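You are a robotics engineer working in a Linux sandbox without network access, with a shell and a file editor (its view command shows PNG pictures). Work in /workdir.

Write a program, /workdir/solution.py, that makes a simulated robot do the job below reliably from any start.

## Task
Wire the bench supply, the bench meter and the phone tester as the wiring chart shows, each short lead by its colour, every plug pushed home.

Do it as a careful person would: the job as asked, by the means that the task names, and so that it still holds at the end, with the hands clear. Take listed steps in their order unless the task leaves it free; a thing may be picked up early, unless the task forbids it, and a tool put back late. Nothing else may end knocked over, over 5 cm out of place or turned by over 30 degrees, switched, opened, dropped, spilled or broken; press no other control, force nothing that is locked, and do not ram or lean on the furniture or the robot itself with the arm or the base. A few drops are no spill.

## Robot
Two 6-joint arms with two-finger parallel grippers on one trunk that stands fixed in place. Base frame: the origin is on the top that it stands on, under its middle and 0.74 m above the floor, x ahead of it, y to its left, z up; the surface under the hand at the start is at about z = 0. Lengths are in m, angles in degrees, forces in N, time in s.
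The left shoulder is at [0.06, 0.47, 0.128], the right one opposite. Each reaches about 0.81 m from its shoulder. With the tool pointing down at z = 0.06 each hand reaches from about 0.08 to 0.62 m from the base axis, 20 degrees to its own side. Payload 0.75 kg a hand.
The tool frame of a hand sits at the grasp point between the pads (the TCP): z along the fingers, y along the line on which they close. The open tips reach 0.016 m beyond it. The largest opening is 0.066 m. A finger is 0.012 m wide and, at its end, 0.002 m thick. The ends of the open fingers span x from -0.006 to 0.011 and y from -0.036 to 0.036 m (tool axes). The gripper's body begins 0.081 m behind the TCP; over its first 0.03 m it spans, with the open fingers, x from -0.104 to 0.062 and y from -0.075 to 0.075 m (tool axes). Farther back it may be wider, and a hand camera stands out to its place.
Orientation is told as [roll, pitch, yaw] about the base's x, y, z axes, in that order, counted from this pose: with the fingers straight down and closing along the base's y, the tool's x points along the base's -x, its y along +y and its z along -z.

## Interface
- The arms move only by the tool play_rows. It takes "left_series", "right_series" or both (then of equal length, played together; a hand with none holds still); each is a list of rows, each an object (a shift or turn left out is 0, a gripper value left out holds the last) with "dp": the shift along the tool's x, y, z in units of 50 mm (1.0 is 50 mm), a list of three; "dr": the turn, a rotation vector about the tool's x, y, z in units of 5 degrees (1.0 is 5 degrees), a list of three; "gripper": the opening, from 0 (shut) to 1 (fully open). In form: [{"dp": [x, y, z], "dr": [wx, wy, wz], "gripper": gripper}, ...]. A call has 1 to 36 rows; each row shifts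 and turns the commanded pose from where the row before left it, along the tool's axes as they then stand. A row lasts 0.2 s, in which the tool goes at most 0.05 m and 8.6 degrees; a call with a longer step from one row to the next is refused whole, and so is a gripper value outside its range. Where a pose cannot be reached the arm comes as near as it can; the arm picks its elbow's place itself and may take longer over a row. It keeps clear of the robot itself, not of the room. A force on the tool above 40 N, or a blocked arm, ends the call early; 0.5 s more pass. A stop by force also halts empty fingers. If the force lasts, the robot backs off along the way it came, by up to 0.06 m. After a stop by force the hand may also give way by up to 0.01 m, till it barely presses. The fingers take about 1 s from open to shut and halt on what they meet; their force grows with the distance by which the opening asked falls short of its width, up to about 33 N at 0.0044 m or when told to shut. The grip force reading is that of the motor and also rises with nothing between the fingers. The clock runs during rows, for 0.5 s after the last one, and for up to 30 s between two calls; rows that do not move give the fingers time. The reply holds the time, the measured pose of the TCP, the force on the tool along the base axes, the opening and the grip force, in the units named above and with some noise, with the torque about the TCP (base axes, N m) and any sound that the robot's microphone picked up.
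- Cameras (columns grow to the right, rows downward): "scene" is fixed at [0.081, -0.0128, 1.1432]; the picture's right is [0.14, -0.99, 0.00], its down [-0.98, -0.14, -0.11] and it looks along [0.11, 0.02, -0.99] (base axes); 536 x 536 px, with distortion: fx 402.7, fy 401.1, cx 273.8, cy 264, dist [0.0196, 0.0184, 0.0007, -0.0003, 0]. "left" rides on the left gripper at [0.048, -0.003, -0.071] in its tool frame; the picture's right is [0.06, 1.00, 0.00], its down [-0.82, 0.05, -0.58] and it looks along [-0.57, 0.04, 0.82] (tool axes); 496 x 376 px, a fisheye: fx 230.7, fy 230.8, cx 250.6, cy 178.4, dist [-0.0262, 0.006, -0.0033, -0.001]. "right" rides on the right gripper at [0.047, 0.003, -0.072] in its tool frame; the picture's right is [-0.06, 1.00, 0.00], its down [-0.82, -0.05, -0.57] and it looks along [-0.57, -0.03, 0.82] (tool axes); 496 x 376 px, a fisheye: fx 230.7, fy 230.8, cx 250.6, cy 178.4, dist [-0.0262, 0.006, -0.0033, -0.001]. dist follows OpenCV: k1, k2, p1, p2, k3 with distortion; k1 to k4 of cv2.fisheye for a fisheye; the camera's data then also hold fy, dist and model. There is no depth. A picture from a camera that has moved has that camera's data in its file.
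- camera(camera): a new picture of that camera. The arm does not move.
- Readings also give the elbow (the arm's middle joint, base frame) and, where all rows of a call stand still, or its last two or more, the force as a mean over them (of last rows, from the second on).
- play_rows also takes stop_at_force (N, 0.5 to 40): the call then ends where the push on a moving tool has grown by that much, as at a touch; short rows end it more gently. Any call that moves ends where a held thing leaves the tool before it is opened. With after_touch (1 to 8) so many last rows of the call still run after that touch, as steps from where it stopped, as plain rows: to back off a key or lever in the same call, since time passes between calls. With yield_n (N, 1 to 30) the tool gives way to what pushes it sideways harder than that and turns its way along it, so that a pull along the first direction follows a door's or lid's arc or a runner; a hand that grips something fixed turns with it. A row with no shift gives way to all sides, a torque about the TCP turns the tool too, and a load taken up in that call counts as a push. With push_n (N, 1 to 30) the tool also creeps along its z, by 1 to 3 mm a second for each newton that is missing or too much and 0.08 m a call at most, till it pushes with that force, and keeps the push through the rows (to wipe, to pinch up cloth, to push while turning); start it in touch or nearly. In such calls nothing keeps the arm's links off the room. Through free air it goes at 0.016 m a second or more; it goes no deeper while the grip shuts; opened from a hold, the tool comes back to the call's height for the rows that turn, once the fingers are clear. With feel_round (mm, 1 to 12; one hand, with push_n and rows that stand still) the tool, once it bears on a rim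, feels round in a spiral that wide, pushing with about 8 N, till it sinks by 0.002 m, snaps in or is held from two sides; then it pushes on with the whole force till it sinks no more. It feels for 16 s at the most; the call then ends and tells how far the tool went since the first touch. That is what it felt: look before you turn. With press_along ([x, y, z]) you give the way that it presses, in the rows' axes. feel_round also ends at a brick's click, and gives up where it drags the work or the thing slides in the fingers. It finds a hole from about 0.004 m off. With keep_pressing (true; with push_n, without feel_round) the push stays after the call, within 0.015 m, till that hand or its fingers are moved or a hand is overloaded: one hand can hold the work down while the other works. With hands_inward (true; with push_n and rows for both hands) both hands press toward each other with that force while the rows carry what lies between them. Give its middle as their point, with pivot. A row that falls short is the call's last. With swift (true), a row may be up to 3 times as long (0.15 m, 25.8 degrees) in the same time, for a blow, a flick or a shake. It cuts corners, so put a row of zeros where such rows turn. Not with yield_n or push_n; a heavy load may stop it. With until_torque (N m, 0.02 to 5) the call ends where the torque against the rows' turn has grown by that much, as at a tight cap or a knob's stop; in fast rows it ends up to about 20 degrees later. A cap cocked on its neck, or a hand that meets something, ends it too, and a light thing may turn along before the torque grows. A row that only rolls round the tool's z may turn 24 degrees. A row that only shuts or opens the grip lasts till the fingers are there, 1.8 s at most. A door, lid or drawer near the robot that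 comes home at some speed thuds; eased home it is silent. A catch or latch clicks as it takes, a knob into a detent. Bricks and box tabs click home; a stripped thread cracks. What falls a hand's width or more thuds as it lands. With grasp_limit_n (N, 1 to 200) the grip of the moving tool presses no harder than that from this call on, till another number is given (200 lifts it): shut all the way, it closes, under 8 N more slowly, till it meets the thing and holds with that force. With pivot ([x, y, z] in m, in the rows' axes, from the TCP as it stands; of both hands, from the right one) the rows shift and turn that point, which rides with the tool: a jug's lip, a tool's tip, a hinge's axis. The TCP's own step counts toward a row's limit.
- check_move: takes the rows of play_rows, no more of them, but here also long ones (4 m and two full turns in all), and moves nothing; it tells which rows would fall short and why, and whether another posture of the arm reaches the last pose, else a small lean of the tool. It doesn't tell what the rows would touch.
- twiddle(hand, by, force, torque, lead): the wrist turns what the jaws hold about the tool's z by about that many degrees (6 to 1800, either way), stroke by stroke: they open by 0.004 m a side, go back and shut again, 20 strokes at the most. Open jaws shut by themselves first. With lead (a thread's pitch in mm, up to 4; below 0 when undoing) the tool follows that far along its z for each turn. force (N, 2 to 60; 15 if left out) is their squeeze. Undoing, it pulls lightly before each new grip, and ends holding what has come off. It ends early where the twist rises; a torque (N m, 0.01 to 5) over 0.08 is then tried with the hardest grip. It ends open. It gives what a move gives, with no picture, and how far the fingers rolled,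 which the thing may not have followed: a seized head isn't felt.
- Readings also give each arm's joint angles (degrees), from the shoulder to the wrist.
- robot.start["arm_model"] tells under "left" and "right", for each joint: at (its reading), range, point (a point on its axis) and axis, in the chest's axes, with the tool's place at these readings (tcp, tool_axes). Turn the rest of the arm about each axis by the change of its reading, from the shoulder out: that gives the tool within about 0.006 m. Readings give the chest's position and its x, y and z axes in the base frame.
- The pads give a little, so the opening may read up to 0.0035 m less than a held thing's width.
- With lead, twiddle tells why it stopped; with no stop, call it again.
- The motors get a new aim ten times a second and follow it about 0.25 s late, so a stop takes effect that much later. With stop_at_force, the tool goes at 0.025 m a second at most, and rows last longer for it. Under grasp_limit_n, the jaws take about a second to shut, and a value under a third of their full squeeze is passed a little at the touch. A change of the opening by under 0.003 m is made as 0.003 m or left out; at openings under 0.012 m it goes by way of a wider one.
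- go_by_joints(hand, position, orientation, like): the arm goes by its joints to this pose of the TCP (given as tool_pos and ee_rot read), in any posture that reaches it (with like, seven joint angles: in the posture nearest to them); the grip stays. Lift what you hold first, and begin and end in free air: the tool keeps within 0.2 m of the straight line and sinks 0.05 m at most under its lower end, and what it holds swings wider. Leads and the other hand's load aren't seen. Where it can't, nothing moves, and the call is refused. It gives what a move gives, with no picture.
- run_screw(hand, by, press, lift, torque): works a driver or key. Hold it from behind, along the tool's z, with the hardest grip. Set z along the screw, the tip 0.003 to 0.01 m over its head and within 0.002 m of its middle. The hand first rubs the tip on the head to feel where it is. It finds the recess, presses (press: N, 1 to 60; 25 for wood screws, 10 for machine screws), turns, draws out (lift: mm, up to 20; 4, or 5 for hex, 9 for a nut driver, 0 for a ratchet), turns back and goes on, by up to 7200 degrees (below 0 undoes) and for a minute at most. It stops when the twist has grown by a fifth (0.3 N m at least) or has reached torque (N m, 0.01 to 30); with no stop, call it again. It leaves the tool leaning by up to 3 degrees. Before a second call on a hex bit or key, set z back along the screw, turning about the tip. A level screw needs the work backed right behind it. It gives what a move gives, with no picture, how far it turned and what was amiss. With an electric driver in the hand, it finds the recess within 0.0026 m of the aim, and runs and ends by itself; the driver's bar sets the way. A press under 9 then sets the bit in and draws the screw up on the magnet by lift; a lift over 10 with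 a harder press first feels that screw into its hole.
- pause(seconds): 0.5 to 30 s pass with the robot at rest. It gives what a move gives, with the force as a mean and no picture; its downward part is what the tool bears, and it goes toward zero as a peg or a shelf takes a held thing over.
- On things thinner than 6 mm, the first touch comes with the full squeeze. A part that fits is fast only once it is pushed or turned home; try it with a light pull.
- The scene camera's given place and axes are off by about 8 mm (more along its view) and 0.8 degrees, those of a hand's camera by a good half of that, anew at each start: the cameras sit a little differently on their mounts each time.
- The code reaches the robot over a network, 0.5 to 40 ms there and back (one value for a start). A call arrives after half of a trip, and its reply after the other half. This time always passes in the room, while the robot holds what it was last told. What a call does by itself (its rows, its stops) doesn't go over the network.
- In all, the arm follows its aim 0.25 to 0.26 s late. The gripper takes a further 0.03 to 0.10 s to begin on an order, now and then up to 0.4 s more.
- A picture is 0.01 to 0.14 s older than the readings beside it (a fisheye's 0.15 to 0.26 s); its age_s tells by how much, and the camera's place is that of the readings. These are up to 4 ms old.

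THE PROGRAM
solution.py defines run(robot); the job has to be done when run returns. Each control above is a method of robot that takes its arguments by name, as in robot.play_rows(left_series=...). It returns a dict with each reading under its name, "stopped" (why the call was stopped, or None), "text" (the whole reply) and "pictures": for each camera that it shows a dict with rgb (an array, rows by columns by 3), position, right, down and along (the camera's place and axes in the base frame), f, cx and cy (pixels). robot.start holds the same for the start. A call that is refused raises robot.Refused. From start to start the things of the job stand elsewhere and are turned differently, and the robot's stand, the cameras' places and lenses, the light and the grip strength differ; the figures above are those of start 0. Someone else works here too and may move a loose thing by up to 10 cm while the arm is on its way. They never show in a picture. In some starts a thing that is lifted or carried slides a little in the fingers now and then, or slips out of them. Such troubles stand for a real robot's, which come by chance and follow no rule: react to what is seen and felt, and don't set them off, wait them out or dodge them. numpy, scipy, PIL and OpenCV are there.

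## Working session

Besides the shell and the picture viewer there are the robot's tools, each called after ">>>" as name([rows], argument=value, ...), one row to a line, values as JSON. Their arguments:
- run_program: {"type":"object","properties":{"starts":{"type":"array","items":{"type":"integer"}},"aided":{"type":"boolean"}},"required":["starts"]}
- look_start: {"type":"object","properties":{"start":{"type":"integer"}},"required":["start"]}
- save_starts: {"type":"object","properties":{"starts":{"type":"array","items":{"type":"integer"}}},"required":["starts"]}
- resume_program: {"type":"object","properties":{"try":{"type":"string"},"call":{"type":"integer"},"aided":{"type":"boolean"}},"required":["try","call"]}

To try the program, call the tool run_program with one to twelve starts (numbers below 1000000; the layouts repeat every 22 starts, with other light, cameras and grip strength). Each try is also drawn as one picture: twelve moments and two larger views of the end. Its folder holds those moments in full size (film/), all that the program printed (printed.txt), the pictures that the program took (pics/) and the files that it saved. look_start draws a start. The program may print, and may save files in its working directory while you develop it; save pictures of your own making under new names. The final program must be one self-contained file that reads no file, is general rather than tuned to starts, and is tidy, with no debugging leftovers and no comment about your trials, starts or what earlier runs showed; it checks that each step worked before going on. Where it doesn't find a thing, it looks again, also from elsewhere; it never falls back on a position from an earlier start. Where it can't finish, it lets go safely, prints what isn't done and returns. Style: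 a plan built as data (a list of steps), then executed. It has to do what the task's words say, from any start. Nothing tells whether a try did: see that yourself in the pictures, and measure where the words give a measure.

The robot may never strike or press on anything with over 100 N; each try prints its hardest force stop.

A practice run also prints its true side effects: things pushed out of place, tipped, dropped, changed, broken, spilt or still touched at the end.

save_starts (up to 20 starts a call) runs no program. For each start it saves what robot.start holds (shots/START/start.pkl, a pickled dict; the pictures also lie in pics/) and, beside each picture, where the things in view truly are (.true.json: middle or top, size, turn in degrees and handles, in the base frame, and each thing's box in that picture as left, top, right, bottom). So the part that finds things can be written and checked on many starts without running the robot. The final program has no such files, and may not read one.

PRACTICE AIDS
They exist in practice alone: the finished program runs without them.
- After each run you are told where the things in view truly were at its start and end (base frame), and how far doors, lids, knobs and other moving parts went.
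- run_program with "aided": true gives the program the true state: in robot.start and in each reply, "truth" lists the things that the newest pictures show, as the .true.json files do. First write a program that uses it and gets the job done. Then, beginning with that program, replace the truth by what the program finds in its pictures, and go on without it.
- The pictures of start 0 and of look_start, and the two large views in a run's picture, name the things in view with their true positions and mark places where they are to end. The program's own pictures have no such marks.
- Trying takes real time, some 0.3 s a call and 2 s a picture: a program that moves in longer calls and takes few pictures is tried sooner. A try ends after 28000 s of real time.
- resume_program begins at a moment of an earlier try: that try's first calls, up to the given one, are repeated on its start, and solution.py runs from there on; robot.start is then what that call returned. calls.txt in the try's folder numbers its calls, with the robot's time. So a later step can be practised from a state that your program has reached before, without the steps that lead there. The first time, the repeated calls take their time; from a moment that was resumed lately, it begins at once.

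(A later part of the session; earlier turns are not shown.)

View /workdir/runs/025_start132/film.png

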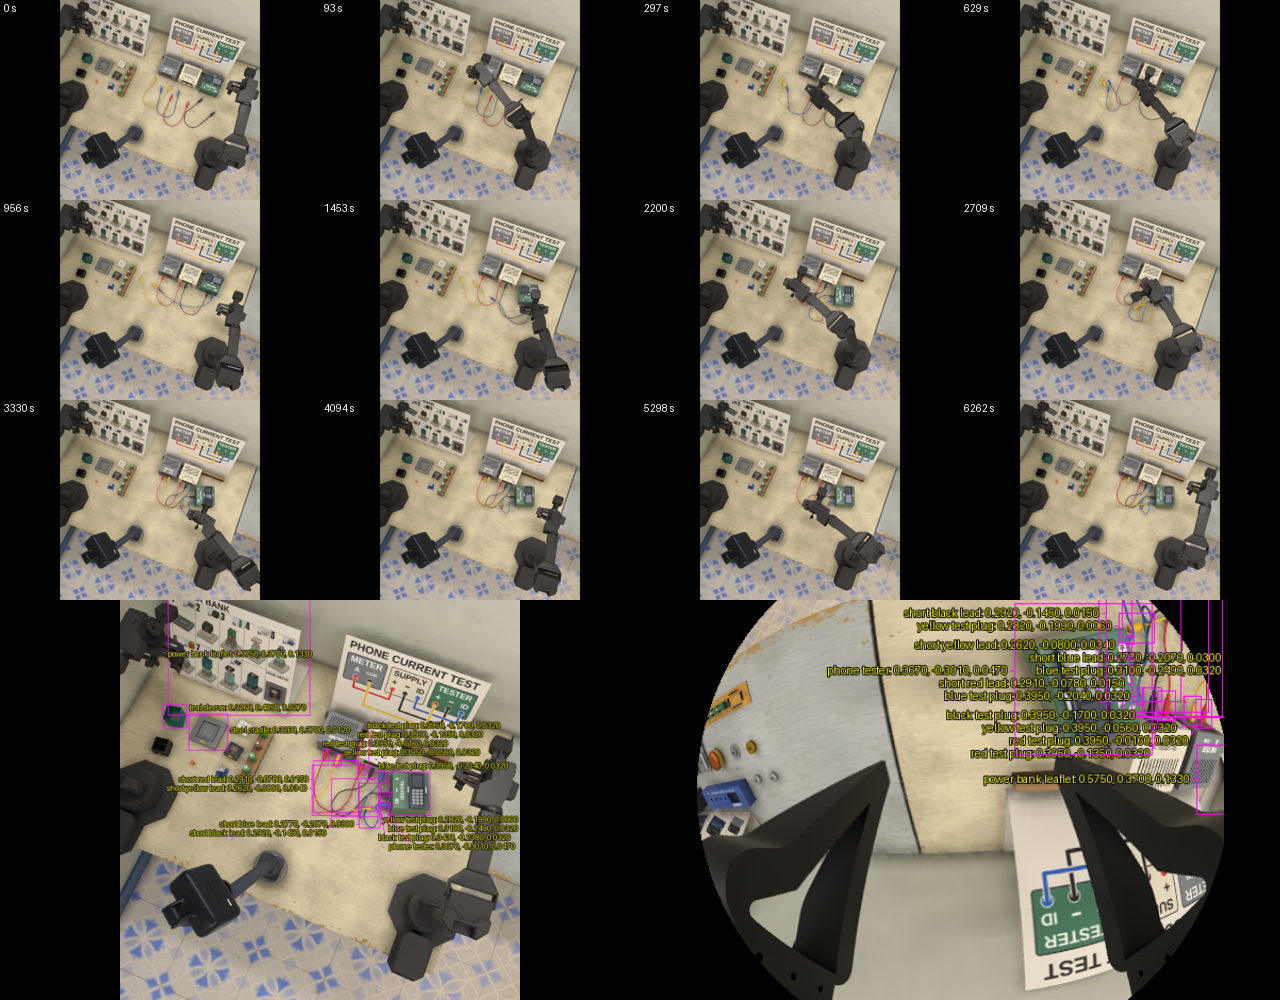

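```bash
cd /workdir && cat src/a_arm.py src/c_plug.py
```

```text
"""Wire the bench supply, the bench meter and the phone tester with the four short leads.

The right hand does the work, guided by its own camera. It finds the instruments and calibrates itself on their
sockets, sorts the leads apart, and then takes each plug to its socket, feels the pin in and pushes it home.
Every plug is looked at in its socket after the push and once more at the end. The plan is at the end of the file.
"""

import collections
import contextlib
import itertools

import cv2
import numpy as np
from scipy import ndimage
from scipy.optimize import least_squares
from scipy.spatial.transform import Rotation

MM = 0.001
DEG = np.pi / 180
X, Y, Z = np.eye(3)
FULL_OPENING = 0.066


class Trouble(Exception):
    """A step did not work."""


# ---------------------------------------------------------------- geometry

def turn(vector):
    return cv2.Rodrigues(np.asarray(vector, float))[0]


def turn_vector(matrix):
    return Rotation.from_matrix(matrix).as_rotvec()


def unit(vector):
    return vector / (np.linalg.norm(vector, axis=-1, keepdims=True) + 1e-12)


def lattice(xs, ys, zs):
    return np.array(list(itertools.product(xs, ys, zs)), float)


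class Pose:
    """A frame: its axes (the columns of R) and its origin p."""

    def __init__(self, R=None, p=(0, 0, 0)):
        self.R = np.eye(3) if R is None else R
        self.p = np.array(p, float)

    def __matmul__(self, other):
        return Pose(self.R @ other.R, self(other.p))

    def __call__(self, points):
        return np.asarray(points) @ self.R.T + self.p

    def inverse(self):
        return Pose(self.R.T, -self.R.T @ self.p)

    def shifted(self, shift):
        return Pose(self.R, self.p + shift)

    def way_to(self, other):
        return np.r_[other.p - self.p, turn_vector(other.R @ self.R.T)]

    def moved(self, way):
        return Pose(turn(way[3:]) @ self.R, self.p + way[:3])


def hand_axes(yaw=0.0, lean=0.0, roll=0.0):
    """Tool axes: fingers down, tips leaning ahead, rolled about and turned to the heading."""
    return turn(Z * yaw) @ turn(X * roll) @ turn(-Y * lean) @ np.diag([-1.0, 1.0, -1.0])


# ---------------------------------------------------------------- the arm

class Arm:
    """One arm, moved in true poses: joint offsets and joint friction are allowed for."""

    JOINTS = [0, 1, 3, 4, 5, 6]
    JERK = np.array([0.06, 0.12, 0.09, 0.12, 0.12, 0.15]) * DEG
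    STIFFNESS = np.array([165, 230, 250, 70, 190, 10])

    def __init__(self, robot, side):
        self.robot, self.side = robot, side
        model = robot.start["arm_model"][side]
        chest = Pose(np.array(robot.start["chest axes"]).T, robot.start["chest position"])
        self.rest = np.array(model["at"])[self.JOINTS] * DEG
        self.range = np.array(model["range"])[self.JOINTS] * DEG
        self.axes = unit(np.array(model["axis"])[self.JOINTS]) @ chest.R.T
        self.points = chest(np.array(model["point"])[self.JOINTS])
        self.rest_tool = chest @ Pose(turn(turn_vector(np.array(model["tool_axes"]).T)), model["tcp"])
        self.offset = np.zeros(6)
        self.take(robot.start)
        self.command = self.read_pose

    def chain(self, q):
        """The tool's pose and its Jacobian at these joint angles."""
        frame, axes, points = Pose(), [], []
        for axis, point, angle in zip(self.axes, self.points, q - self.rest):
            axes.append(frame.R @ axis)
            points.append(frame(point))
            R = turn(axis * angle)
            frame = frame @ Pose(R, point - R @ point)
        tool = frame @ self.rest_tool
        return tool, np.c_[np.cross(axes, tool.p - np.array(points)), axes].T

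    def solve(self, pose, q):
        """Joint angles near q for this tool pose, or None."""
        for _ in range(40):
            tool, jacobian = self.chain(q)
            way = tool.way_to(pose)
            if np.abs(way).max() < 1e-5:
                return q
            step = np.linalg.solve(jacobian.T @ jacobian + 1e-6 * np.eye(6), jacobian.T @ way)
            q = q + step * min(1.0, 0.4 / np.abs(step).max())
        return None

    def joints_for(self, pose):
        """Joint angles within their ranges for this pose of the tool, or None."""
        bearing = np.arctan2(*(pose.p - self.points[0])[1::-1])
        yaw = np.arctan2(-pose.R[0, 1], pose.R[1, 1])
        q = self.solve(pose, np.array([bearing, 0.3, 1.7, 0, 1.0, bearing - yaw]))
        if q is None:
            return None
        q = (q + np.pi) % (2 * np.pi) - np.pi
        return q if np.all((q > self.range[:, 0] + 8 * DEG) & (q < self.range[:, 1] - 8 * DEG)) else None

    def route(self, goal, count=3):
        """Poses along the straight line to the goal that turn the way round which the wrist's range allows."""
        start, first, last = self.pose, self.q + self.offset, self.joints_for(goal)
        if last is None:
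            raise Trouble("a pose is out of reach")
        return [Pose(self.chain(first + share * (last - first))[0].R, start.p + share * (goal.p - start.p))
                for share in np.arange(1, count + 1) / count]

    def take(self, reply):
        def read(name):
            return np.array(reply[f"{self.side}_{name}"], float)
        R = Rotation.from_euler("xyz", read("ee_rot"), degrees=True).as_matrix() @ hand_axes()
        self.read_pose = Pose(R, read("tool_pos"))
        self.posture = read("joint angles")
        q = self.posture[self.JOINTS] * DEG
        tool, jacobian = self.chain(q)
        weight = np.repeat([1 / (0.1 * MM), 1 / (0.06 * DEG)], 3)
        system = np.vstack([jacobian * weight[:, None], np.eye(6) / (0.035 * DEG)])
        self.q = q + np.linalg.lstsq(system, np.r_[tool.way_to(self.read_pose) * weight, np.zeros(6)], rcond=None)[0]
        self.force = read("mean force" if f"{self.side}_mean force" in reply else "force")
        self.width = float(read("gripper_width"))
        self.heard = str(reply.get("heard") or "")

    @property
    def pose(self):
        return self.chain(self.q + self.offset)[0]

    def play(self, commands, opening=None, **options):
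        """Send commanded poses as rows."""
        rows, last = [], self.command
        for command in commands:
            way = last.way_to(command)
            count = int(max(np.linalg.norm(way[:3]) / 0.048, np.linalg.norm(way[3:]) / (8.3 * DEG))) + 1
            for pose in [last.moved(way * (i + 1) / count) for i in range(count)]:
                step = last.inverse() @ pose
                row = {"dp": (step.p / 0.05).tolist(), "dr": (turn_vector(step.R) / (5 * DEG)).tolist()}
                if opening is not None:
                    row["gripper"] = float(np.clip(opening / FULL_OPENING, 0, 1))
                rows.append((row, pose))
                last = pose
        for first in range(0, len(rows), 36):
            part = rows[first:first + 36]
            reply = self.robot.play_rows(**{f"{self.side}_series": [row for row, _ in part]}, **options)
            self.take(reply)
            self.command = part[-1][1]
            if reply["stopped"] or "hand out of reach" in reply["text"]:
                self.command = self.read_pose
                raise Trouble(reply["stopped"] or "the arm fell short of its aim")

    def get_in_step(self):
        """Set the commanded pose anew, on the spot: no reading tells it, and it strays from the sum of the rows."""
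        angles = Rotation.from_matrix(self.command.R @ hand_axes().T).as_euler("xyz", degrees=True)
        with contextlib.suppress(self.robot.Refused):
            reply = self.robot.go_by_joints(hand=self.side, position=self.command.p.tolist(),
                                            orientation=angles.tolist(), like=self.posture.tolist())
            self.take(reply)
            if reply["stopped"]:
                self.command = self.read_pose

    def grip(self, opening):
        self.play([self.command] * 5, opening)

    @staticmethod
    def leads(q):
        """How far the command must lead each joint to move it down, and up, against friction and sag."""
        load = np.sin(q[1])
        return np.array([[-0.2, -1.76 - 1.55 * load, -0.8, -0.15, -0.24, -0.15],
                         [0.12, -0.02 - 0.65 * load, 0.0, 0.16, 0.2, 0.1]]) * DEG

    def lag(self):
        aim = self.solve(self.command, self.q)
        return np.zeros(6) if aim is None else aim - self.q

    def move(self, *poses, speed=0.15, opening=None):
        """Go along straight lines through these poses, easing into the last."""
        at, q, commands = self.pose, self.q + self.offset, []
        lead = self.lag()
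        for pose in poses:
            way = at.way_to(pose)
            count = int(max(np.linalg.norm(way[:3]) / (0.2 * speed), np.linalg.norm(way[3:]) / (7 * DEG))) + 1
            shares = np.arange(1, count + 1) / count
            if pose is poses[-1]:
                shares = np.r_[shares[:-1], 1 - 0.4 / count, 1 - 0.1 / count, 1, 1]
            for share in shares:
                q_next = self.solve(at.moved(way * share), q)
                if q_next is None:
                    raise Trouble("a pose is out of reach")
                lead = np.clip(np.clip(lead, *self.leads(q)) + 8 * (q_next - q), *self.leads(q_next))
                q = q_next
                commands.append(self.chain(q - self.offset + lead)[0])
            at = pose
        self.play(commands, opening)

    def settle(self, pose, point=(0, 0, 0), within=(0.6, 0.6, 0.6), tries=6):
        """Nudge the joints till this point of the tool is within so many mm of its place in the given pose."""
        extra, scale = np.zeros(6), np.r_[np.array(within) * MM, [1.6 * DEG] * 3]
        for _ in range(tries):
            tool, jacobian = self.chain(self.q + self.offset)
            miss = np.r_[pose(point) - tool(point), tool.way_to(pose)[3:]] / scale
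            if np.abs(miss).max() < 1:
                return
            jacobian[:3] += np.cross(jacobian[3:].T, tool(point) - tool.p).T
            step = self.best_nudge(jacobian / scale[:, None], miss)
            before, lag, (down, up) = self.q, self.lag(), self.leads(self.q)
            lead = (down + up) / 2 + 0.45 * np.sign(step) * (up - down) + extra
            lead = np.where(step == 0, np.clip(lag, lead - 0.3 * (up - down), lead + 0.3 * (up - down)), lead)
            self.play([self.chain(before + lag + share * (step + lead - lag))[0] for share in (0.6, 0.9, 1)])
            extra += 0.6 * np.clip(before + step - self.q, -0.3 * DEG, 0.3 * DEG)

    def best_nudge(self, jacobian, miss):
        """A joint step against this miss; since each joint slips in jerks, only the worthwhile ones move."""
        jerks, options = self.JERK * np.linalg.norm(jacobian, axis=0), []
        for chosen in itertools.product((0, 1), repeat=6):
            if any(chosen):
                step = np.linalg.lstsq(jacobian * chosen, miss, rcond=None)[0] * chosen
                options.append((np.sum((jacobian @ step - miss) ** 2) + np.sum((jerks * chosen) ** 2), step))
        return min(options, key=lambda option: option[0])[1]

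    def relax(self):
        """Stop leaning on whatever the hand touches."""
        self.press(self.pose, np.zeros(3), np.zeros(3))

    def press(self, pose, point, force, wiggle=0.0):
        """Lean on the soft joints so that, in this pose, this point of the tool exerts this force and no other."""
        q = self.solve(pose, self.q + self.offset)
        if q is None:
            raise Trouble("a pose is out of reach")
        tool, jacobian = self.chain(q)
        down, up = self.leads(q)
        going = np.clip(np.linalg.solve(jacobian, np.r_[unit(force), 0, 0, 0]), -1, 1)
        aim = q - self.offset + (down + up + going * (up - down)) / 2
        aim += jacobian.T @ np.r_[force, np.cross(tool(point) - tool.p, force)] / self.STIFFNESS
        phases = np.linspace(0, 2 * np.pi, 13) if wiggle else [0]
        sideways = 0.15 if np.linalg.norm(self.force) < 27 else 0.0
        sways = [wiggle * np.array([sideways * np.sin(2 * phase), 0, 0, 0, 0, np.sin(phase)]) for phase in phases]
        commands = [self.chain(aim + sway)[0] for sway in sways]
        self.play([self.command.moved(self.command.way_to(commands[0]) / 2)] + commands + commands[-1:] * 2)


# ---------------------------------------------------------------- plugs
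# A plug's frame lies in the middle of its body's front: x along the pin, z up through a flat.

PIN, BODY, FLAT, WIRE = 16 * MM, 29 * MM, 5.5 * MM, 1.7 * MM
COLOURS = ("red", "black", "blue", "yellow")
WIRE_LENGTH, WIRE_STEP = 0.34, 4 * MM
MID_BODY = Pose(p=-BODY / 2 * X)


def turned_part(sides, *profile):
    """Corners of a part with so many sides, from (x, half width across the flats) in mm."""
    rim = circle((np.arange(sides) + 0.5) * 2 * np.pi / sides) / np.cos(np.pi / sides)
    return np.vstack([(x * X + half * rim) * MM for x, half in profile])


# The eight-sided body, the sleeve behind it and the first stretch of wire.
PLUG_PARTS = [turned_part(8, (0, 5.5), (-26, 5.5), (-29.1, 4.5)), turned_part(16, (-29, 3.1), (-36.6, 2.9)),
              turned_part(8, (-37, 1.7), (-45, 1.7))]


def outline(view, plug):
    """Points of the plug (in its own frame) on its outline in this view, and the outward normals there."""
    parts = PLUG_PARTS
    pixels = [view.pixels(plug(part)).astype(np.float32) for part in parts]
    hulls = [cv2.convexHull(p, returnPoints=False)[:, 0] for p in pixels]
    points, normals = [], []
    for k in (0, 1):
        others = [pixels[i][hulls[i]] for i in range(3) if i != k]
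        for a, b in zip(hulls[k], np.roll(hulls[k], -1)):
            edge = pixels[k][b] - pixels[k][a]
            count = int(np.linalg.norm(edge) / 2) + 1
            for share in (np.arange(count) + 0.5) / count:
                pixel = (pixels[k][a] + edge * share).tolist()
                if all(cv2.pointPolygonTest(other, pixel, True) < -1.2 for other in others):
                    points.append(parts[k][a] + (parts[k][b] - parts[k][a]) * share)
                    normals.append(unit(np.array([edge[1], -edge[0]])))
    return np.reshape(points, (-1, 3)), np.reshape(normals, (-1, 2))


def find_edges(view, likeness, pixels, normals, reach):
    """Where along these normals the plug's colour ends, and how clearly (0 to 1)."""
    steps = np.arange(-reach - 3, reach + 3.1, 0.5)
    line = pixels[:, None] + normals[:, None] * steps[:, None]
    colours, like = sample(view.rgb, line, cv2.INTER_CUBIC), sample(likeness, line)
    slope = np.linalg.norm(ndimage.gaussian_filter1d(colours, 1.2, axis=1, order=1), axis=2)
    ending = like[:, :-10] * (1 - like[:, 10:])
    score = slope[:, 5:-5] * ending * np.exp(-0.5 * (steps[5:-5] / reach) ** 2)
    rows, k = np.arange(len(pixels))[:, None], score.argmax(1)[:, None]
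    clear = ending[rows, k][:, 0]
    k = k + 3 + slope[rows, k + np.arange(3, 8)].argmax(1)[:, None]
    near = k + np.arange(-3, 4)
    weights = np.maximum(slope[rows, near] - 0.6 * slope[rows, k], 1e-9)
    return pixels + normals * ((steps[near] * weights).sum(1) / weights.sum(1))[:, None], clear


def fit_plug(views, colour, plug, expected, spread, reaches=(5, 3, 2), behind=0.0):
    """Fit the plug's outline, from so far behind its front, in these views; gives its pose and the share that fits.

    `spread` tells how far it may lie from `expected`: shifts along and turns about its axes, at mid-body.
    A seventh unknown is the number of pixels by which blur swells the outline.
    """
    likenesses = [view.likeness(colour) for view in views]
    way = np.r_[Pose().way_to((expected @ MID_BODY).inverse() @ plug @ MID_BODY), 0]
    spread, share = np.r_[spread, 0.15], 0.0

    def pose_at(way):
        return expected @ MID_BODY @ Pose().moved(way[:6]) @ MID_BODY.inverse()

    for reach in reaches:
        edges = []
        for view, likeness in zip(views, likenesses):
            points, normals = outline(view, plug)
            points, normals = points[points[:, 0] <= -behind], normals[points[:, 0] <= -behind]
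            if len(points) < 8:
                return plug, 0.0
            found, clarity = find_edges(view, likeness, view.pixels(plug(points)), normals, reach)
            edges.append((view, points, normals, found, clarity))
        clear = np.concatenate([edge[-1] for edge in edges]) > 0.3

        def gaps(way):
            pose = pose_at(way)
            return way[6] + np.concatenate([((view.pixels(pose(points)) - found) * normals).sum(1)
                                            for view, points, normals, found, _ in edges])

        for _ in range(4):
            gap = gaps(way)
            weight = clear / 0.8 / np.sqrt(1 + (gap / (0.25 * reach)) ** 2)
            slopes = np.stack([(gaps(way + 1e-5 * e) - gap) / 1e-5 for e in np.eye(7)], 1)
            system = np.vstack([slopes * weight[:, None], np.diag(1 / spread)])
            way = way - np.linalg.lstsq(system, np.r_[gap * weight, way / spread], rcond=None)[0]
        plug, share = pose_at(way), np.mean(clear & (np.abs(gaps(way)) < 0.9))
    return plug, share


def spread_of(x, y, z, roll, pitch, yaw):
    return np.array([x * MM, y * MM, z * MM, roll * DEG, pitch * DEG, yaw * DEG])


def mid_body(plug):
    return plug(MID_BODY.p)


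def find_plugs(view, colour, solids, least=0.5):
    """Plugs of this colour that lie on the bench in this view, best first; `solids` are passed over."""
    half = 0.06 + 0.6 * view.pose.p[2]
    xs, ys = (centre + np.arange(-half, half, MM) for centre in view.tool.p[:2])
    grid = np.stack(np.broadcast_arrays(xs[:, None], ys[None], FLAT), -1)
    top = sample(clutter(view, [colour], solids), view.pixels(grid))
    i, j = np.mgrid[-36:37, -36:37]
    best, yaws = np.zeros_like(top), np.zeros_like(top)
    for yaw in np.arange(-180, 180, 10) * DEG:
        ahead, aside = i * np.cos(yaw) + j * np.sin(yaw), np.abs(j * np.cos(yaw) - i * np.sin(yaw))
        body, sleeve = (np.abs(ahead) < 13.5) & (aside < 5), (np.abs(ahead + 25) < 9) & (aside < 2)
        beside, before = (np.abs(ahead) < 18) & (np.abs(aside - 10) < 2), (np.abs(ahead - 22) < 4) & (aside < 6)
        zones = [(0.8, body), (0.2, sleeve), (-0.6, beside), (-0.3, before)]
        score = cv2.filter2D(top, -1, sum(weight * zone / zone.sum() for weight, zone in zones).astype(np.float32))
        yaws[score > best] = yaw
        best = np.maximum(best, score)
    plugs = []
    for _ in range(6):
        i, j = np.unravel_index(best.argmax(), best.shape)
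        if best[i, j] < least:
            break
        fits = []
        for yaw in (yaws[i, j], yaws[i, j] + np.pi):
            guess = flat_pose(xs[i], ys[j], yaw, FLAT) @ MID_BODY.inverse()
            fits.append(fit_plug([view], colour, guess, guess, spread_of(5, 5, 0.5, 1, 1, 10)))
        plug, share = fits[1] if fits[1][1] > fits[0][1] + 0.08 else fits[0]
        if share > least:
            plugs.append((share + best[i, j], plug))
        best[np.hypot(xs[:, None] - xs[i], ys[None] - ys[j]) < 14 * MM] = 0
    return distinct(plug for _, plug in sorted(plugs, key=lambda entry: -entry[0]))


def distinct(plugs):
    """These plugs without those that lie on the body or sleeve of an earlier one."""
    kept = []
    for plug in plugs:
        apart = [np.abs(other.inverse()(mid_body(plug)) + 0.6 * BODY * X) for other in kept]
        if all(along > BODY or aside > 1.6 * FLAT for along, aside, _ in apart):
            kept.append(plug)
    return kept


def plug_solids(plug):
    return [plug(part) for part in PLUG_PARTS]


def clutter(view, colours, solids=(), sharpen=0.0):
    """From 0 to 1, how much each pixel outside these solids looks like a lead of these colours."""
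    likeness = np.max([view.likeness(colour, sharpen) for colour in colours], 0)
    return (likeness * ~view.passed_over(solids)).astype(np.float32)


def trace_wire(view, colour, plug, count):
    """Frames along the wire behind this plug, x towards the plug, followed also where something hides it."""
    own = clutter(view, [colour], sharpen=1)
    hidden = cv2.dilate(clutter(view, set(COLOURS) - {colour}, sharpen=1), None)
    likely = np.max([ramp(cv2.GaussianBlur(own, (0, 0), 0.6), 0, 0.85), 0.72 * hidden, 0.76 * view.passed_over()], 0)
    prices, bends = 1.5 * (1 - likely.astype(np.float32)), np.r_[-100, -60, -24:25:6, 60, 100] * DEG
    bend_prices = np.where(np.abs(bends) < 30 * DEG, 1.2 * bends ** 2, 4.5)
    paths = np.array([[(*plug(np.array([-38, aside, 0]) * MM)[:2], heading(plug))] for aside in range(-4, 5)])
    costs = 0.1 * np.abs(np.arange(-4, 5))
    for _ in range(count):
        x, y, yaw = paths[:, -1].T[..., None]
        yaw = yaw + bends
        ends = np.stack([x - WIRE_STEP * np.cos(yaw), y - WIRE_STEP * np.sin(yaw), yaw], -1)
        price = np.mean([sample(prices, view.pixels(places * [1, 1, 0] + WIRE * Z))
                         for places in ((paths[:, -1:] + ends) / 2, ends)], 0)
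        retraced = (np.linalg.norm(ends[:, :, None, :2] - paths[:, None, :-2, :2], axis=3) < WIRE_STEP).any(2)
        costs, ends = np.ravel(costs[:, None] + price + 2 * retraced + bend_prices), ends.reshape(-1, 3)
        order = costs.argsort()
        cells = (ends[order] / [1.5 * MM, 1.5 * MM, 12 * DEG]).round() @ [1e8, 1e4, 1]
        kept = order[np.sort(np.unique(cells, return_index=True)[1])[:400]]
        paths, costs = np.concatenate([paths[kept // len(bends)], ends[kept, None]], 1), costs[kept]
    frames = [flat_pose(*place, WIRE) for place in paths[0]]
    shown = np.flatnonzero(sample(own, view.pixels([[frame.p for frame in frames]]))[0] > 0.4)
    return frames[:shown[-1] + 1] if len(shown) > 2 else []


def crossings(view, colour, plug, wire, colours):
    """The numbers of this wire's frames over which a lead of these colours lies; the plug's rear counts as 0."""
    if not wire or not colours:
        return []
    rear = [plug @ Pose(p=-behind * MM * X) for behind in (26, 30, 34)]
    pixels = view.pixels([frame(lattice(np.arange(4), [-1, 0, 1], [0]) * MM) for frame in rear + wire])
    own, over = (sample(clutter(view, some, sharpen=1), pixels).reshape(-1, 4, 3).max(2)
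                 for some in ([colour], colours))
    return np.maximum(np.flatnonzero(((own < 0.35) & (over > 0.5)).any(1)) - len(rear), 0).tolist()
```

```bash
cd /workdir && sed -n 1,400p src/d_job.py
```

```text
# ---------------------------------------------------------------- the hand

LEAN = 20 * DEG
GRIP_POINT = np.array([3, 0, 11]) * MM
LOWEST_TIP = np.array([8.5, 0, 15.5]) * MM


def hand_points(opening):
    """Points on the outside of fingers, camera and gripper body, in tool axes."""
    half = opening / 2 / MM
    cuts = np.array([(-81, -40, 40, 42), (-58, -30, 26, 32), (-44, -25, 26, 28), (-38, -23, 19, 27), (16, -3, 9, 2.5)])
    points = [lattice(np.linspace(-104, 62, 16), np.linspace(-75, 75, 15), [-81]),
              lattice([35, 55, 75], [-25, 0, 25], [-64, -85, -110])]
    for z in np.linspace(-81, 16, 18):
        front, rear, outer = (np.interp(z, cuts[:, 0], column) for column in cuts.T[1:])
        points.append(lattice(np.linspace(front, rear, 6), np.linspace(-1, 1, 5) * (half + outer), [z]))
    return np.vstack(points) * MM


def hand_over(point, yaw, height, lean=LEAN):
    """The tool's pose with the pads over this point and the fingertips at this height."""
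    R = hand_axes(yaw, lean)
    x, y, _ = point - R @ GRIP_POINT
    return Pose(R, (x, y, height - R[2] @ LOWEST_TIP))


def levelled(pose, z):
    return flat_pose(*pose.p[:2], heading(pose), z)


def between_pads(held):
    """A plug's pose in tool axes, squared and centred as the shut pads leave it."""
    return Pose(hand_axes(0, np.arctan2(held.R[2, 0], -held.R[0, 0])).T, held.p * [1, 0, 1])


def obstruction(masks, frame, opening):
    """How much stray lead all of these (view, mask) pairs show in the way of fingers that come down on this frame."""
    half = opening / 2 / MM + 2.5
    points = frame(lattice(np.arange(-7, 8, 2), np.arange(-half, half + 0.1), [2, 7, 12, 17, 22, 27]) * MM)
    return np.min([sample(mask, view.pixels(points[None])) for view, mask in masks], 0).sum()


def depth_in(area, point):
    """How far this point of the bench lies inside this convex area; negative outside."""
    return cv2.pointPolygonTest(area, (float(point[0]), float(point[1])), True)


# ---------------------------------------------------------------- the job

# The sockets that the chart behind the instruments joins with each colour.
WIRING_CHART = {
    "red": [("meter", "A"), ("supply", "+")],
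    "black": [("supply", "-"), ("tester", "-")],
    "blue": [("supply", "ID"), ("tester", "ID")],
    "yellow": [("meter", "COM"), ("tester", "+")],
}
COLOUR_AT = {socket: colour for colour, sockets in WIRING_CHART.items() for socket in sockets}
CARRY_HEIGHT = 65 * MM
SAFE_HEIGHT = 135 * MM
BEARING_FORCE = 12.0

# A loose end as one view shows it: its plug, frames along its wire, and those over which plugged leads lie.
End = collections.namedtuple("End", "colour view plug wire crossings")
# A way to take a plug; `ready` tells whether it then lies in the fingers as a socket needs it.
Grip = collections.namedtuple("Grip", "colour plug pose opening ready")


class Job:
    def __init__(self, robot):
        self.arm = Arm(robot, "right")
        self.eye = Eye(robot, self.arm)
        self.rest = Pose(hand_axes(), self.arm.read_pose.p)
        self.fronts = {}
        self.plugged = set()
        self.snapped = set()
        self.pushes, self.doubts = collections.Counter(), collections.Counter()
        self.last_seen = {colour: [] for colour in COLOURS}
        self.held = self.gripped = self.held_colour = None
        self.dice = np.random.default_rng(0)

    def socket_frame(self, socket):
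        return self.fronts[socket[0]] @ Pose(p=socket_point(*socket))

    def cases(self):
        """The instruments, with the dark gaps between them."""
        return [front(CASE_CORNERS * [1, 1.25, 1]) for front in self.fronts.values()]

    def solids(self):
        """The instruments and the plugs that sit in them."""
        return self.cases() + [solid for socket in self.plugged for solid in plug_solids(self.socket_frame(socket))]

    def row_middle(self):
        return np.mean([front.p for front in self.fronts.values()], 0)

    def loose(self, colour):
        return len(set(WIRING_CHART[colour]) - self.plugged)

    def lies_at(self, colour):
        return np.mean([mid_body(plug) for plug in self.last_seen[colour]] or [self.row_middle()], 0)

    # -------- getting about

    def clearance(self, pose, opening):
        """Least distance of the hand from the instruments, from the things to their left and from the robot's body."""
        points = hand_points(opening)
        points = pose(points if self.held is None else np.vstack([points, self.held(PIN * X)]))
        gaps = [np.abs(front.inverse()(points) - [CASE[0] / 2, 0, 0]) - [CASE[0] / 2, CASE[1] / 2, HEIGHTS[name]]
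                for name, front in self.fronts.items()]
        if len(self.fronts) == len(SOCKETS):
            gaps.append(np.c_[self.row_middle()[1] + 0.33 - points[:, 1], points[:, 2] - CASE[2]])
        to_shoulder = np.linalg.norm(points - self.arm.points[1], axis=1).min() - 0.085
        to_mast = np.linalg.norm(points[:, :2], axis=1).min() - 0.04
        return min(to_shoulder, to_mast, *(gap.max(1).min() for gap in gaps))

    def feasible(self, pose, opening, margin=4 * MM):
        return self.clearance(pose, opening) > margin and self.arm.joints_for(pose) is not None

    def stretched(self, pose, further=0.0):
        """This pose, leaned outwards about the fingertips till the arm reaches it, also when it is shifted further."""
        axis = np.cross(unit((pose.p - self.arm.points[0]) * [1, 1, 0]), Z)
        for angle in (0, 10, 20, 30):
            R = turn(axis * angle * DEG) @ pose.R
            leaned = Pose(R, pose(LOWEST_TIP) - R @ LOWEST_TIP)
            if self.arm.joints_for(leaned.shifted(further)) is not None:
                return leaned
        return pose

    def travel(self, goal, opening=None, speed=0.15):
        """Go to this pose: straight if that is clear, else over the instruments."""
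        self.arm.get_in_step()
        widest = max(self.arm.width, opening or 0)
        if all(self.clearance(pose, widest) > 8 * MM for pose in self.arm.route(goal, 25)):
            return self.arm.move(*self.arm.route(goal), opening=opening, speed=speed)
        over_start, over_goal = (pose.shifted(Z * max(0, SAFE_HEIGHT - pose.p[2])) for pose in (self.arm.pose, goal))
        self.arm.move(over_start, speed=0.08)
        self.arm.move(*self.arm.route(over_goal), opening=opening, speed=speed)
        self.arm.move(goal, speed=0.08)

    def look_from(self, poses, opening=FULL_OPENING):
        """A view from the first of these poses that the hand can take, or None."""
        for pose in poses:
            if self.feasible(pose, opening):
                self.travel(pose, opening)
                self.arm.grip(opening)
                return self.eye.look()
        return None

    def look_down_on(self, point, height, yaw=0.0):
        """A view of the bench round this point, from as near to it as the arm gets."""
        back = unit((self.arm.points[0] - point) * [1, 1, 0])
        steps = (0, *np.outer(np.arange(0.02, 0.2, 0.02), [1, -1]).flat)
        return self.look_from(self.stretched(Pose(hand_axes(angle), (*point[:2], height)).shifted(back * step))
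                              for step in steps for angle in (yaw, 0))

    # -------- the instruments

    def sweep(self, names):
        """Look along the bench for these instruments; gives the views and the rings seen in them."""
        views, sightings, missing = [], [], set(names)
        for x, first in itertools.product((0.28, 0.21), (-0.31, -0.38, -0.45)):
            for y in np.arange(first, 0.05, 0.14):
                view = self.look_from([Pose(hand_axes(0, 10 * DEG), (x, y, 0.13))])
                if view is None:
                    continue
                views.append(view)
                for name, rough in reversed(find_instruments(view).items()):
                    others = [front for other, front in self.fronts.items() if other not in missing]
                    if name in missing and all(np.linalg.norm(rough.p - other.p) > 0.08 for other in others):
                        if self.measure_front(view, name, rough, len(SOCKETS[name])):
                            missing.remove(name)
                            sightings += ring_sightings(view, {name: self.fronts[name]})
                if not missing:
                    return views, sightings
        raise Trouble("not found: " + ", ".join(sorted(missing)))

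    def survey(self):
        """Find the three instruments, then view each from several sides to calibrate hand and camera."""
        self.fronts = {}
        views, sightings = self.sweep(SOCKETS)
        sides = [(0.08, 0.075, 0, 18, 0), (0.10, 0.11, -28, 5, 12), (0.09, 0.065, 28, 25, -12)]
        for number, name in enumerate(reversed(list(self.fronts))):
            for distance, height, yaw, lean, roll in sides:
                yaw *= (-1) ** number * DEG
                local = Pose(hand_axes(yaw, lean * DEG, roll * DEG), turn(Z * yaw) @ X * -distance + Z * height)
                view = self.look_from([self.fronts[name] @ local])
                if view is not None:
                    views.append(view)
                    front = find_instruments(view).get(name, self.fronts[name])
                    if np.linalg.norm(front.p - self.fronts[name].p) < 0.06:
                        sightings += ring_sightings(view, {name: front})
            self.fronts, misfit = self.eye.calibrate(views, sightings, self.fronts)
        sightings = [sighting for view in views for sighting in ring_sightings(view, self.fronts)]
        self.fronts, misfit = self.eye.calibrate(views, sightings, self.fronts)
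        dbg("survey", len(views), len(sightings), round(misfit, 2), (self.arm.offset / DEG).round(2), {n: (f.p.round(4), round(heading(f) / DEG, 1)) for n, f in self.fronts.items()})
        dbg_cal(self)
        if len(sightings) < 24 or misfit > 0.5:
            raise Trouble("the views of the sockets do not agree")

    def measure_front(self, view, name, rough, least=2):
        """Place an instrument by its socket rings in this view; tells whether enough of them were there."""
        seen = []
        for label in SOCKETS[name]:
            socket = rough @ Pose(p=socket_point(name, label))
            pixel = None if (name, label) in self.plugged else ring_pixel(view, socket)
            if pixel is None:
                pixel = ring_pixel(view, socket, 0.35, plug_solids(socket))
            if pixel is not None:
                seen.append((SOCKETS[name][label][0], *view.on_plane(pixel, socket.p, Z)[:2]))
        if len(seen) < least:
            return False
        across, middle = np.polyfit(np.array(seen)[:, 0], np.array(seen)[:, 1:], 1)
        if abs(np.linalg.norm(across) - 1) > 0.12:
            return False
        self.fronts[name] = flat_pose(*middle, np.arctan2(-across[0], across[1]))
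        return True

    def locate(self, name):
        """View an instrument's front and place it anew, since it stands loose; gives the view."""
        for shift, yaw, height in [(0, 0, 0.11), (0.012, -12, 0.10), (-0.012, 12, 0.12), (None, 0, 0.11)]:
            if shift is None:
                self.sweep([name])
            front = self.fronts[name]
            local = Pose(hand_axes(yaw * DEG, 24 * DEG), (-0.035, shift or 0, height))
            view = self.look_from((front @ local).shifted(Z * rise) for rise in (0, 0.02))
            if view is not None:
                rough = find_instruments(view).get(name, front)
                for guess in ([rough] if np.linalg.norm(rough.p - front.p) < 0.06 else []) + [front]:
                    if self.measure_front(view, name, guess) and self.measure_front(view, name, self.fronts[name]):
                        dbg_front(self, name)
                        return view
        raise Trouble(f"the sockets of the {name} are not to be seen")

    def plug_in_socket(self, view, socket):
        """The pose of the plug that this view shows in this socket, or None."""
        frame = self.socket_frame(socket)
        fits = [fit_plug([view], COLOUR_AT[socket], frame @ Pose(p=-gap * MM * X), frame,
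                         spread_of(10, 0.7, 0.15, 15, 1.5, 2), (4, 3, 2), 10 * MM) for gap in (0, 3, 6, 9, 12)]
        plug, share = max(fits, key=lambda fit: fit[1])
        dbg("in socket", socket, round(share, 2), mmdeg(Pose().way_to(frame.inverse() @ plug)))
        if share < 0.55:
            self.plugged.discard(socket)
            self.snapped.discard(socket)
            return None
        self.plugged.add(socket)
        return plug

    # -------- finding loose plugs

    def search(self, colour, least=0.5):
        """Yield the loose plugs of this colour view by view, from where they were last seen outwards."""
        middle = self.row_middle()
        spots = list(middle + lattice([-0.13, -0.22, -0.04], [0.03, -0.12, 0.18, -0.27], [0]))
        if self.last_seen[colour]:
            last = self.lies_at(colour) - 0.02 * X
            spots = [last] + sorted(spots, key=lambda spot: np.linalg.norm(spot - last))
        for spot in spots:
            view = self.look_down_on(spot, 0.155)
            plugs = find_plugs(view, colour, self.solids(), least) if view else []
            plugs = [plug for plug in plugs if abs(mid_body(plug)[1] - middle[1]) < 0.365]
            dbg("search", colour, [(p.p[:2].round(3).tolist(), round(heading(p) / DEG)) for p in plugs])
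            yield plugs

    def follow_wire(self, colour, plug):
        """View the wire behind what looks like a plug; gives that loose end, or None if there is no wire."""
        view = self.look_down_on(plug(-0.09 * X), 0.16, heading(plug))
        wire = trace_wire(view, colour, plug, 38) if view else []
        over = crossings(view, colour, plug, wire, [other for other in COLOURS if not self.loose(other)])
        dbg("wire", colour, len(wire), over, dbg_plug(self, colour, plug))
        return End(colour, view, plug, wire, over) if len(wire) > 10 else None

    def loose_ends(self, colour):
        """The loose ends of this lead; where no whole plug shows, what most looks like one."""
        tried, ends = [], []
        for least in (0.5, 0.3):
            for plugs in self.search(colour, least):
                for plug in distinct(tried + plugs)[len(tried):][:3]:
                    tried.append(plug)
                    ends += filter(None, [self.follow_wire(colour, plug)])
                    self.last_seen[colour] = [end.plug for end in ends]
                    if len(ends) == self.loose(colour):
                        return ends
            if ends:
                return ends
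            for name, _ in self.plugged.intersection(WIRING_CHART[colour]):
                self.locate(name)
        raise Trouble(f"no loose {colour} plug is to be seen")

    def find_leads(self):
        """Note where the leads lie."""
        found = {colour: [] for colour in COLOURS}
        for spot in self.row_middle() + lattice([-0.12, -0.2], [0.18, 0.03, -0.12, -0.27], [0]):
            view = self.look_down_on(spot, 0.17)
            for colour in COLOURS if view else []:
                found[colour] = distinct(found[colour] + find_plugs(view, colour, self.solids(), 0.6))
            if all(len(plugs) >= 2 for plugs in found.values()):
                break
        self.last_seen = {colour: plugs[:2] for colour, plugs in found.items()}
        dbg("leads", {c: [q.p[:2].round(3).tolist() for q in p] for c, p in self.last_seen.items()})

    def examine(self, colour, rough):
        """View a plug closely from two sides; gives its pose, or None if it does not show well, and the views."""
        middle, yaw = mid_body(rough), heading(rough)
        outward = np.arctan2(*(middle - self.arm.points[0])[1::-1])
        swing = 35 * DEG * np.sign(np.sin(outward - yaw))
        first = self.look_from(hand_over(middle, angle, height) for height in (0.07, 0.105)
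                               for angle in (yaw + swing, yaw - swing, outward))
        plugs = [plug for plug in (find_plugs(first, colour, self.solids()) if first else [])
                 if np.linalg.norm(plug.p - rough.p) < 0.015 and np.cos(heading(plug) - yaw) > 0.8]
        if not plugs:
            return None, []
        plug = plugs[0]
        second = self.look_from((hand_over(mid_body(plug), heading(plug) + flip, height)
                                 for flip in (0, np.pi) for height in (0.04, 0.06)), 0.026)
        views = [first, second] if second else [first]
        plug, share = fit_plug(views, colour, plug, levelled(plug, FLAT), spread_of(5, 5, 2, 10, 4, 10), (8, 5, 3, 2))
        dbg("examine", colour, len(views), round(share, 2), mmdeg(Pose().way_to(plug)), dbg_plug(self, colour, plug))
        return plug if share > 0.6 else None, views

    # -------- sorting the leads out

    def taken_area(self, colour, free_side=0):
        """The stretch of bench on which the leads that are wired before this one lie, and will lie when plugged in."""
        corners, angles = [self.row_middle() + 0.2 * X], np.linspace(0, np.pi, 7)[:, None]
        for other in itertools.takewhile(colour.__ne__, WIRING_CHART):
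            first, second = (self.socket_frame(socket).p for socket in WIRING_CHART[other])
            across = (first + second) / 2 + 0.6 * (first - second) * np.cos(angles)
            corners += [across + 0.2 * X, across - X * (0.11 + 0.06 * np.sin(angles))]
            corners += [plug(lattice([0.02, -0.22], [-0.012, 0.012], [0])) for plug in self.last_seen[other]]
        corners = np.vstack(corners)
        return cv2.convexHull(np.vstack([corners, corners - free_side * Y])[:, :2].astype(np.float32))

    def set_aside(self, colour, side, room):
        """Lay this lead's plugs to this side of the area that the earlier leads take, with so much room between."""
        area = self.taken_area(colour, side)
        for index, margin in [(0, room + 0.05), (-1, room + 0.015)]:
            ends = sorted(self.loose_ends(colour), key=lambda end: -side * mid_body(end.plug)[1])
            depths = [depth_in(area, mid_body(end.plug)) for end in ends]
            if max(depths) < -room:
                return
            if depths[index] > 0.015 - margin:
                self.move_end(ends[index], self.find_grip(ends[index], 12), area, margin)

    def unpin(self, colour):
        """Pull this lead's plugs out from under leads that are plugged in; gives its loose ends."""
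        area = self.taken_area(colour)
        for pulls in itertools.count():
            ends = self.loose_ends(colour)
            pinned = [end for end in ends if end.crossings and end.crossings[0] < 30
                      and (self.anchors(colour) or depth_in(area, end.wire[0].p) > -0.01)]
            if not pinned or pulls == 3:
                return ends
            self.free_end(pinned[0], None)

    def free_end(self, end, grip):
        """Lay a loose end off the plugged leads; one that a socket holds back stays near, lest its wire coil up."""
        self.move_end(end, grip, self.taken_area(end.colour), 0.015 if self.loose(end.colour) == 2 else -np.inf)

    def move_end(self, end, grip, area, margin):
        """Lay a loose end on a free spot off this area, taking it by this grip on its plug, else by its wire."""
        if grip is None:
            return self.move_by_wire(end, area, margin)
        held = grip.pose.inverse() @ levelled(grip.plug, mid_body(grip.plug)[2])

        def way_down(spot):
            goal, back = spot @ held.inverse(), spot.R[:, 0] * -0.02
            return [goal.shifted(shift) for shift in (back + Z * 0.075, back + Z * 0.03, Z * 0.008, Z * 0.002)]

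        spot = self.free_spot(end, area, margin, way_down)
        self.pick_up(grip)
        self.carry_to(end.colour, spot, way_down(spot))

    def carry_to(self, colour, spot, way):
        self.last_seen[colour].append(spot)
        self.travel(way[0], speed=0.07)
        self.arm.move(*way[1:], speed=0.05)
        self.let_go()

    def move_by_wire(self, end, area, margin):
        """Take the wire where nothing lies over it, draw the plug clear and lay it down pin first."""
        masks = [(end.view, clutter(end.view, set(COLOURS) - {end.colour}, self.cases(), sharpen=1))]
        opening, grips = 15 * MM, []
        for (number, frame), flip in itertools.product(list(enumerate(end.wire))[4:-2], (0, np.pi)):
            frame = flat_pose(*frame.p[:2], np.arctan2(*(end.wire[number - 2].p - end.wire[number + 2].p)[1::-1]))
            pose = self.stretched(hand_over(frame.p, heading(frame) + flip, 0, 0), Z * (0.06 + number * WIRE_STEP))
            if self.feasible(pose, opening):
                beyond = sum(crossing > number - 4 for crossing in end.crossings[:1] + end.crossings[-1:])
                cost = obstruction(masks, frame, opening) + number + 40 * beyond + flip + self.dice.uniform(0, 3)
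                grips.append((cost, number * WIRE_STEP, flip, frame, pose))
        if not grips:
            raise Trouble(f"the {end.colour} lead cannot be gripped where it lies")
        cost, length, flip, frame, pose = min(grips, key=lambda grip: grip[0])
        dbg("pull", end.colour, round(cost), round(length / MM), flip > 0)

        def way_down(spot):
            ahead = spot.R[:, 0] * length
            upright = hand_over(spot(-(0.038 + length) * X), heading(spot) + flip, 0, 0)
            shifts = [ahead + Z * (0.05 + length), 0.35 * ahead + Z * (0.025 + 0.6 * length), Z * 0.004]
            goal = self.stretched(upright, shifts[0])
```

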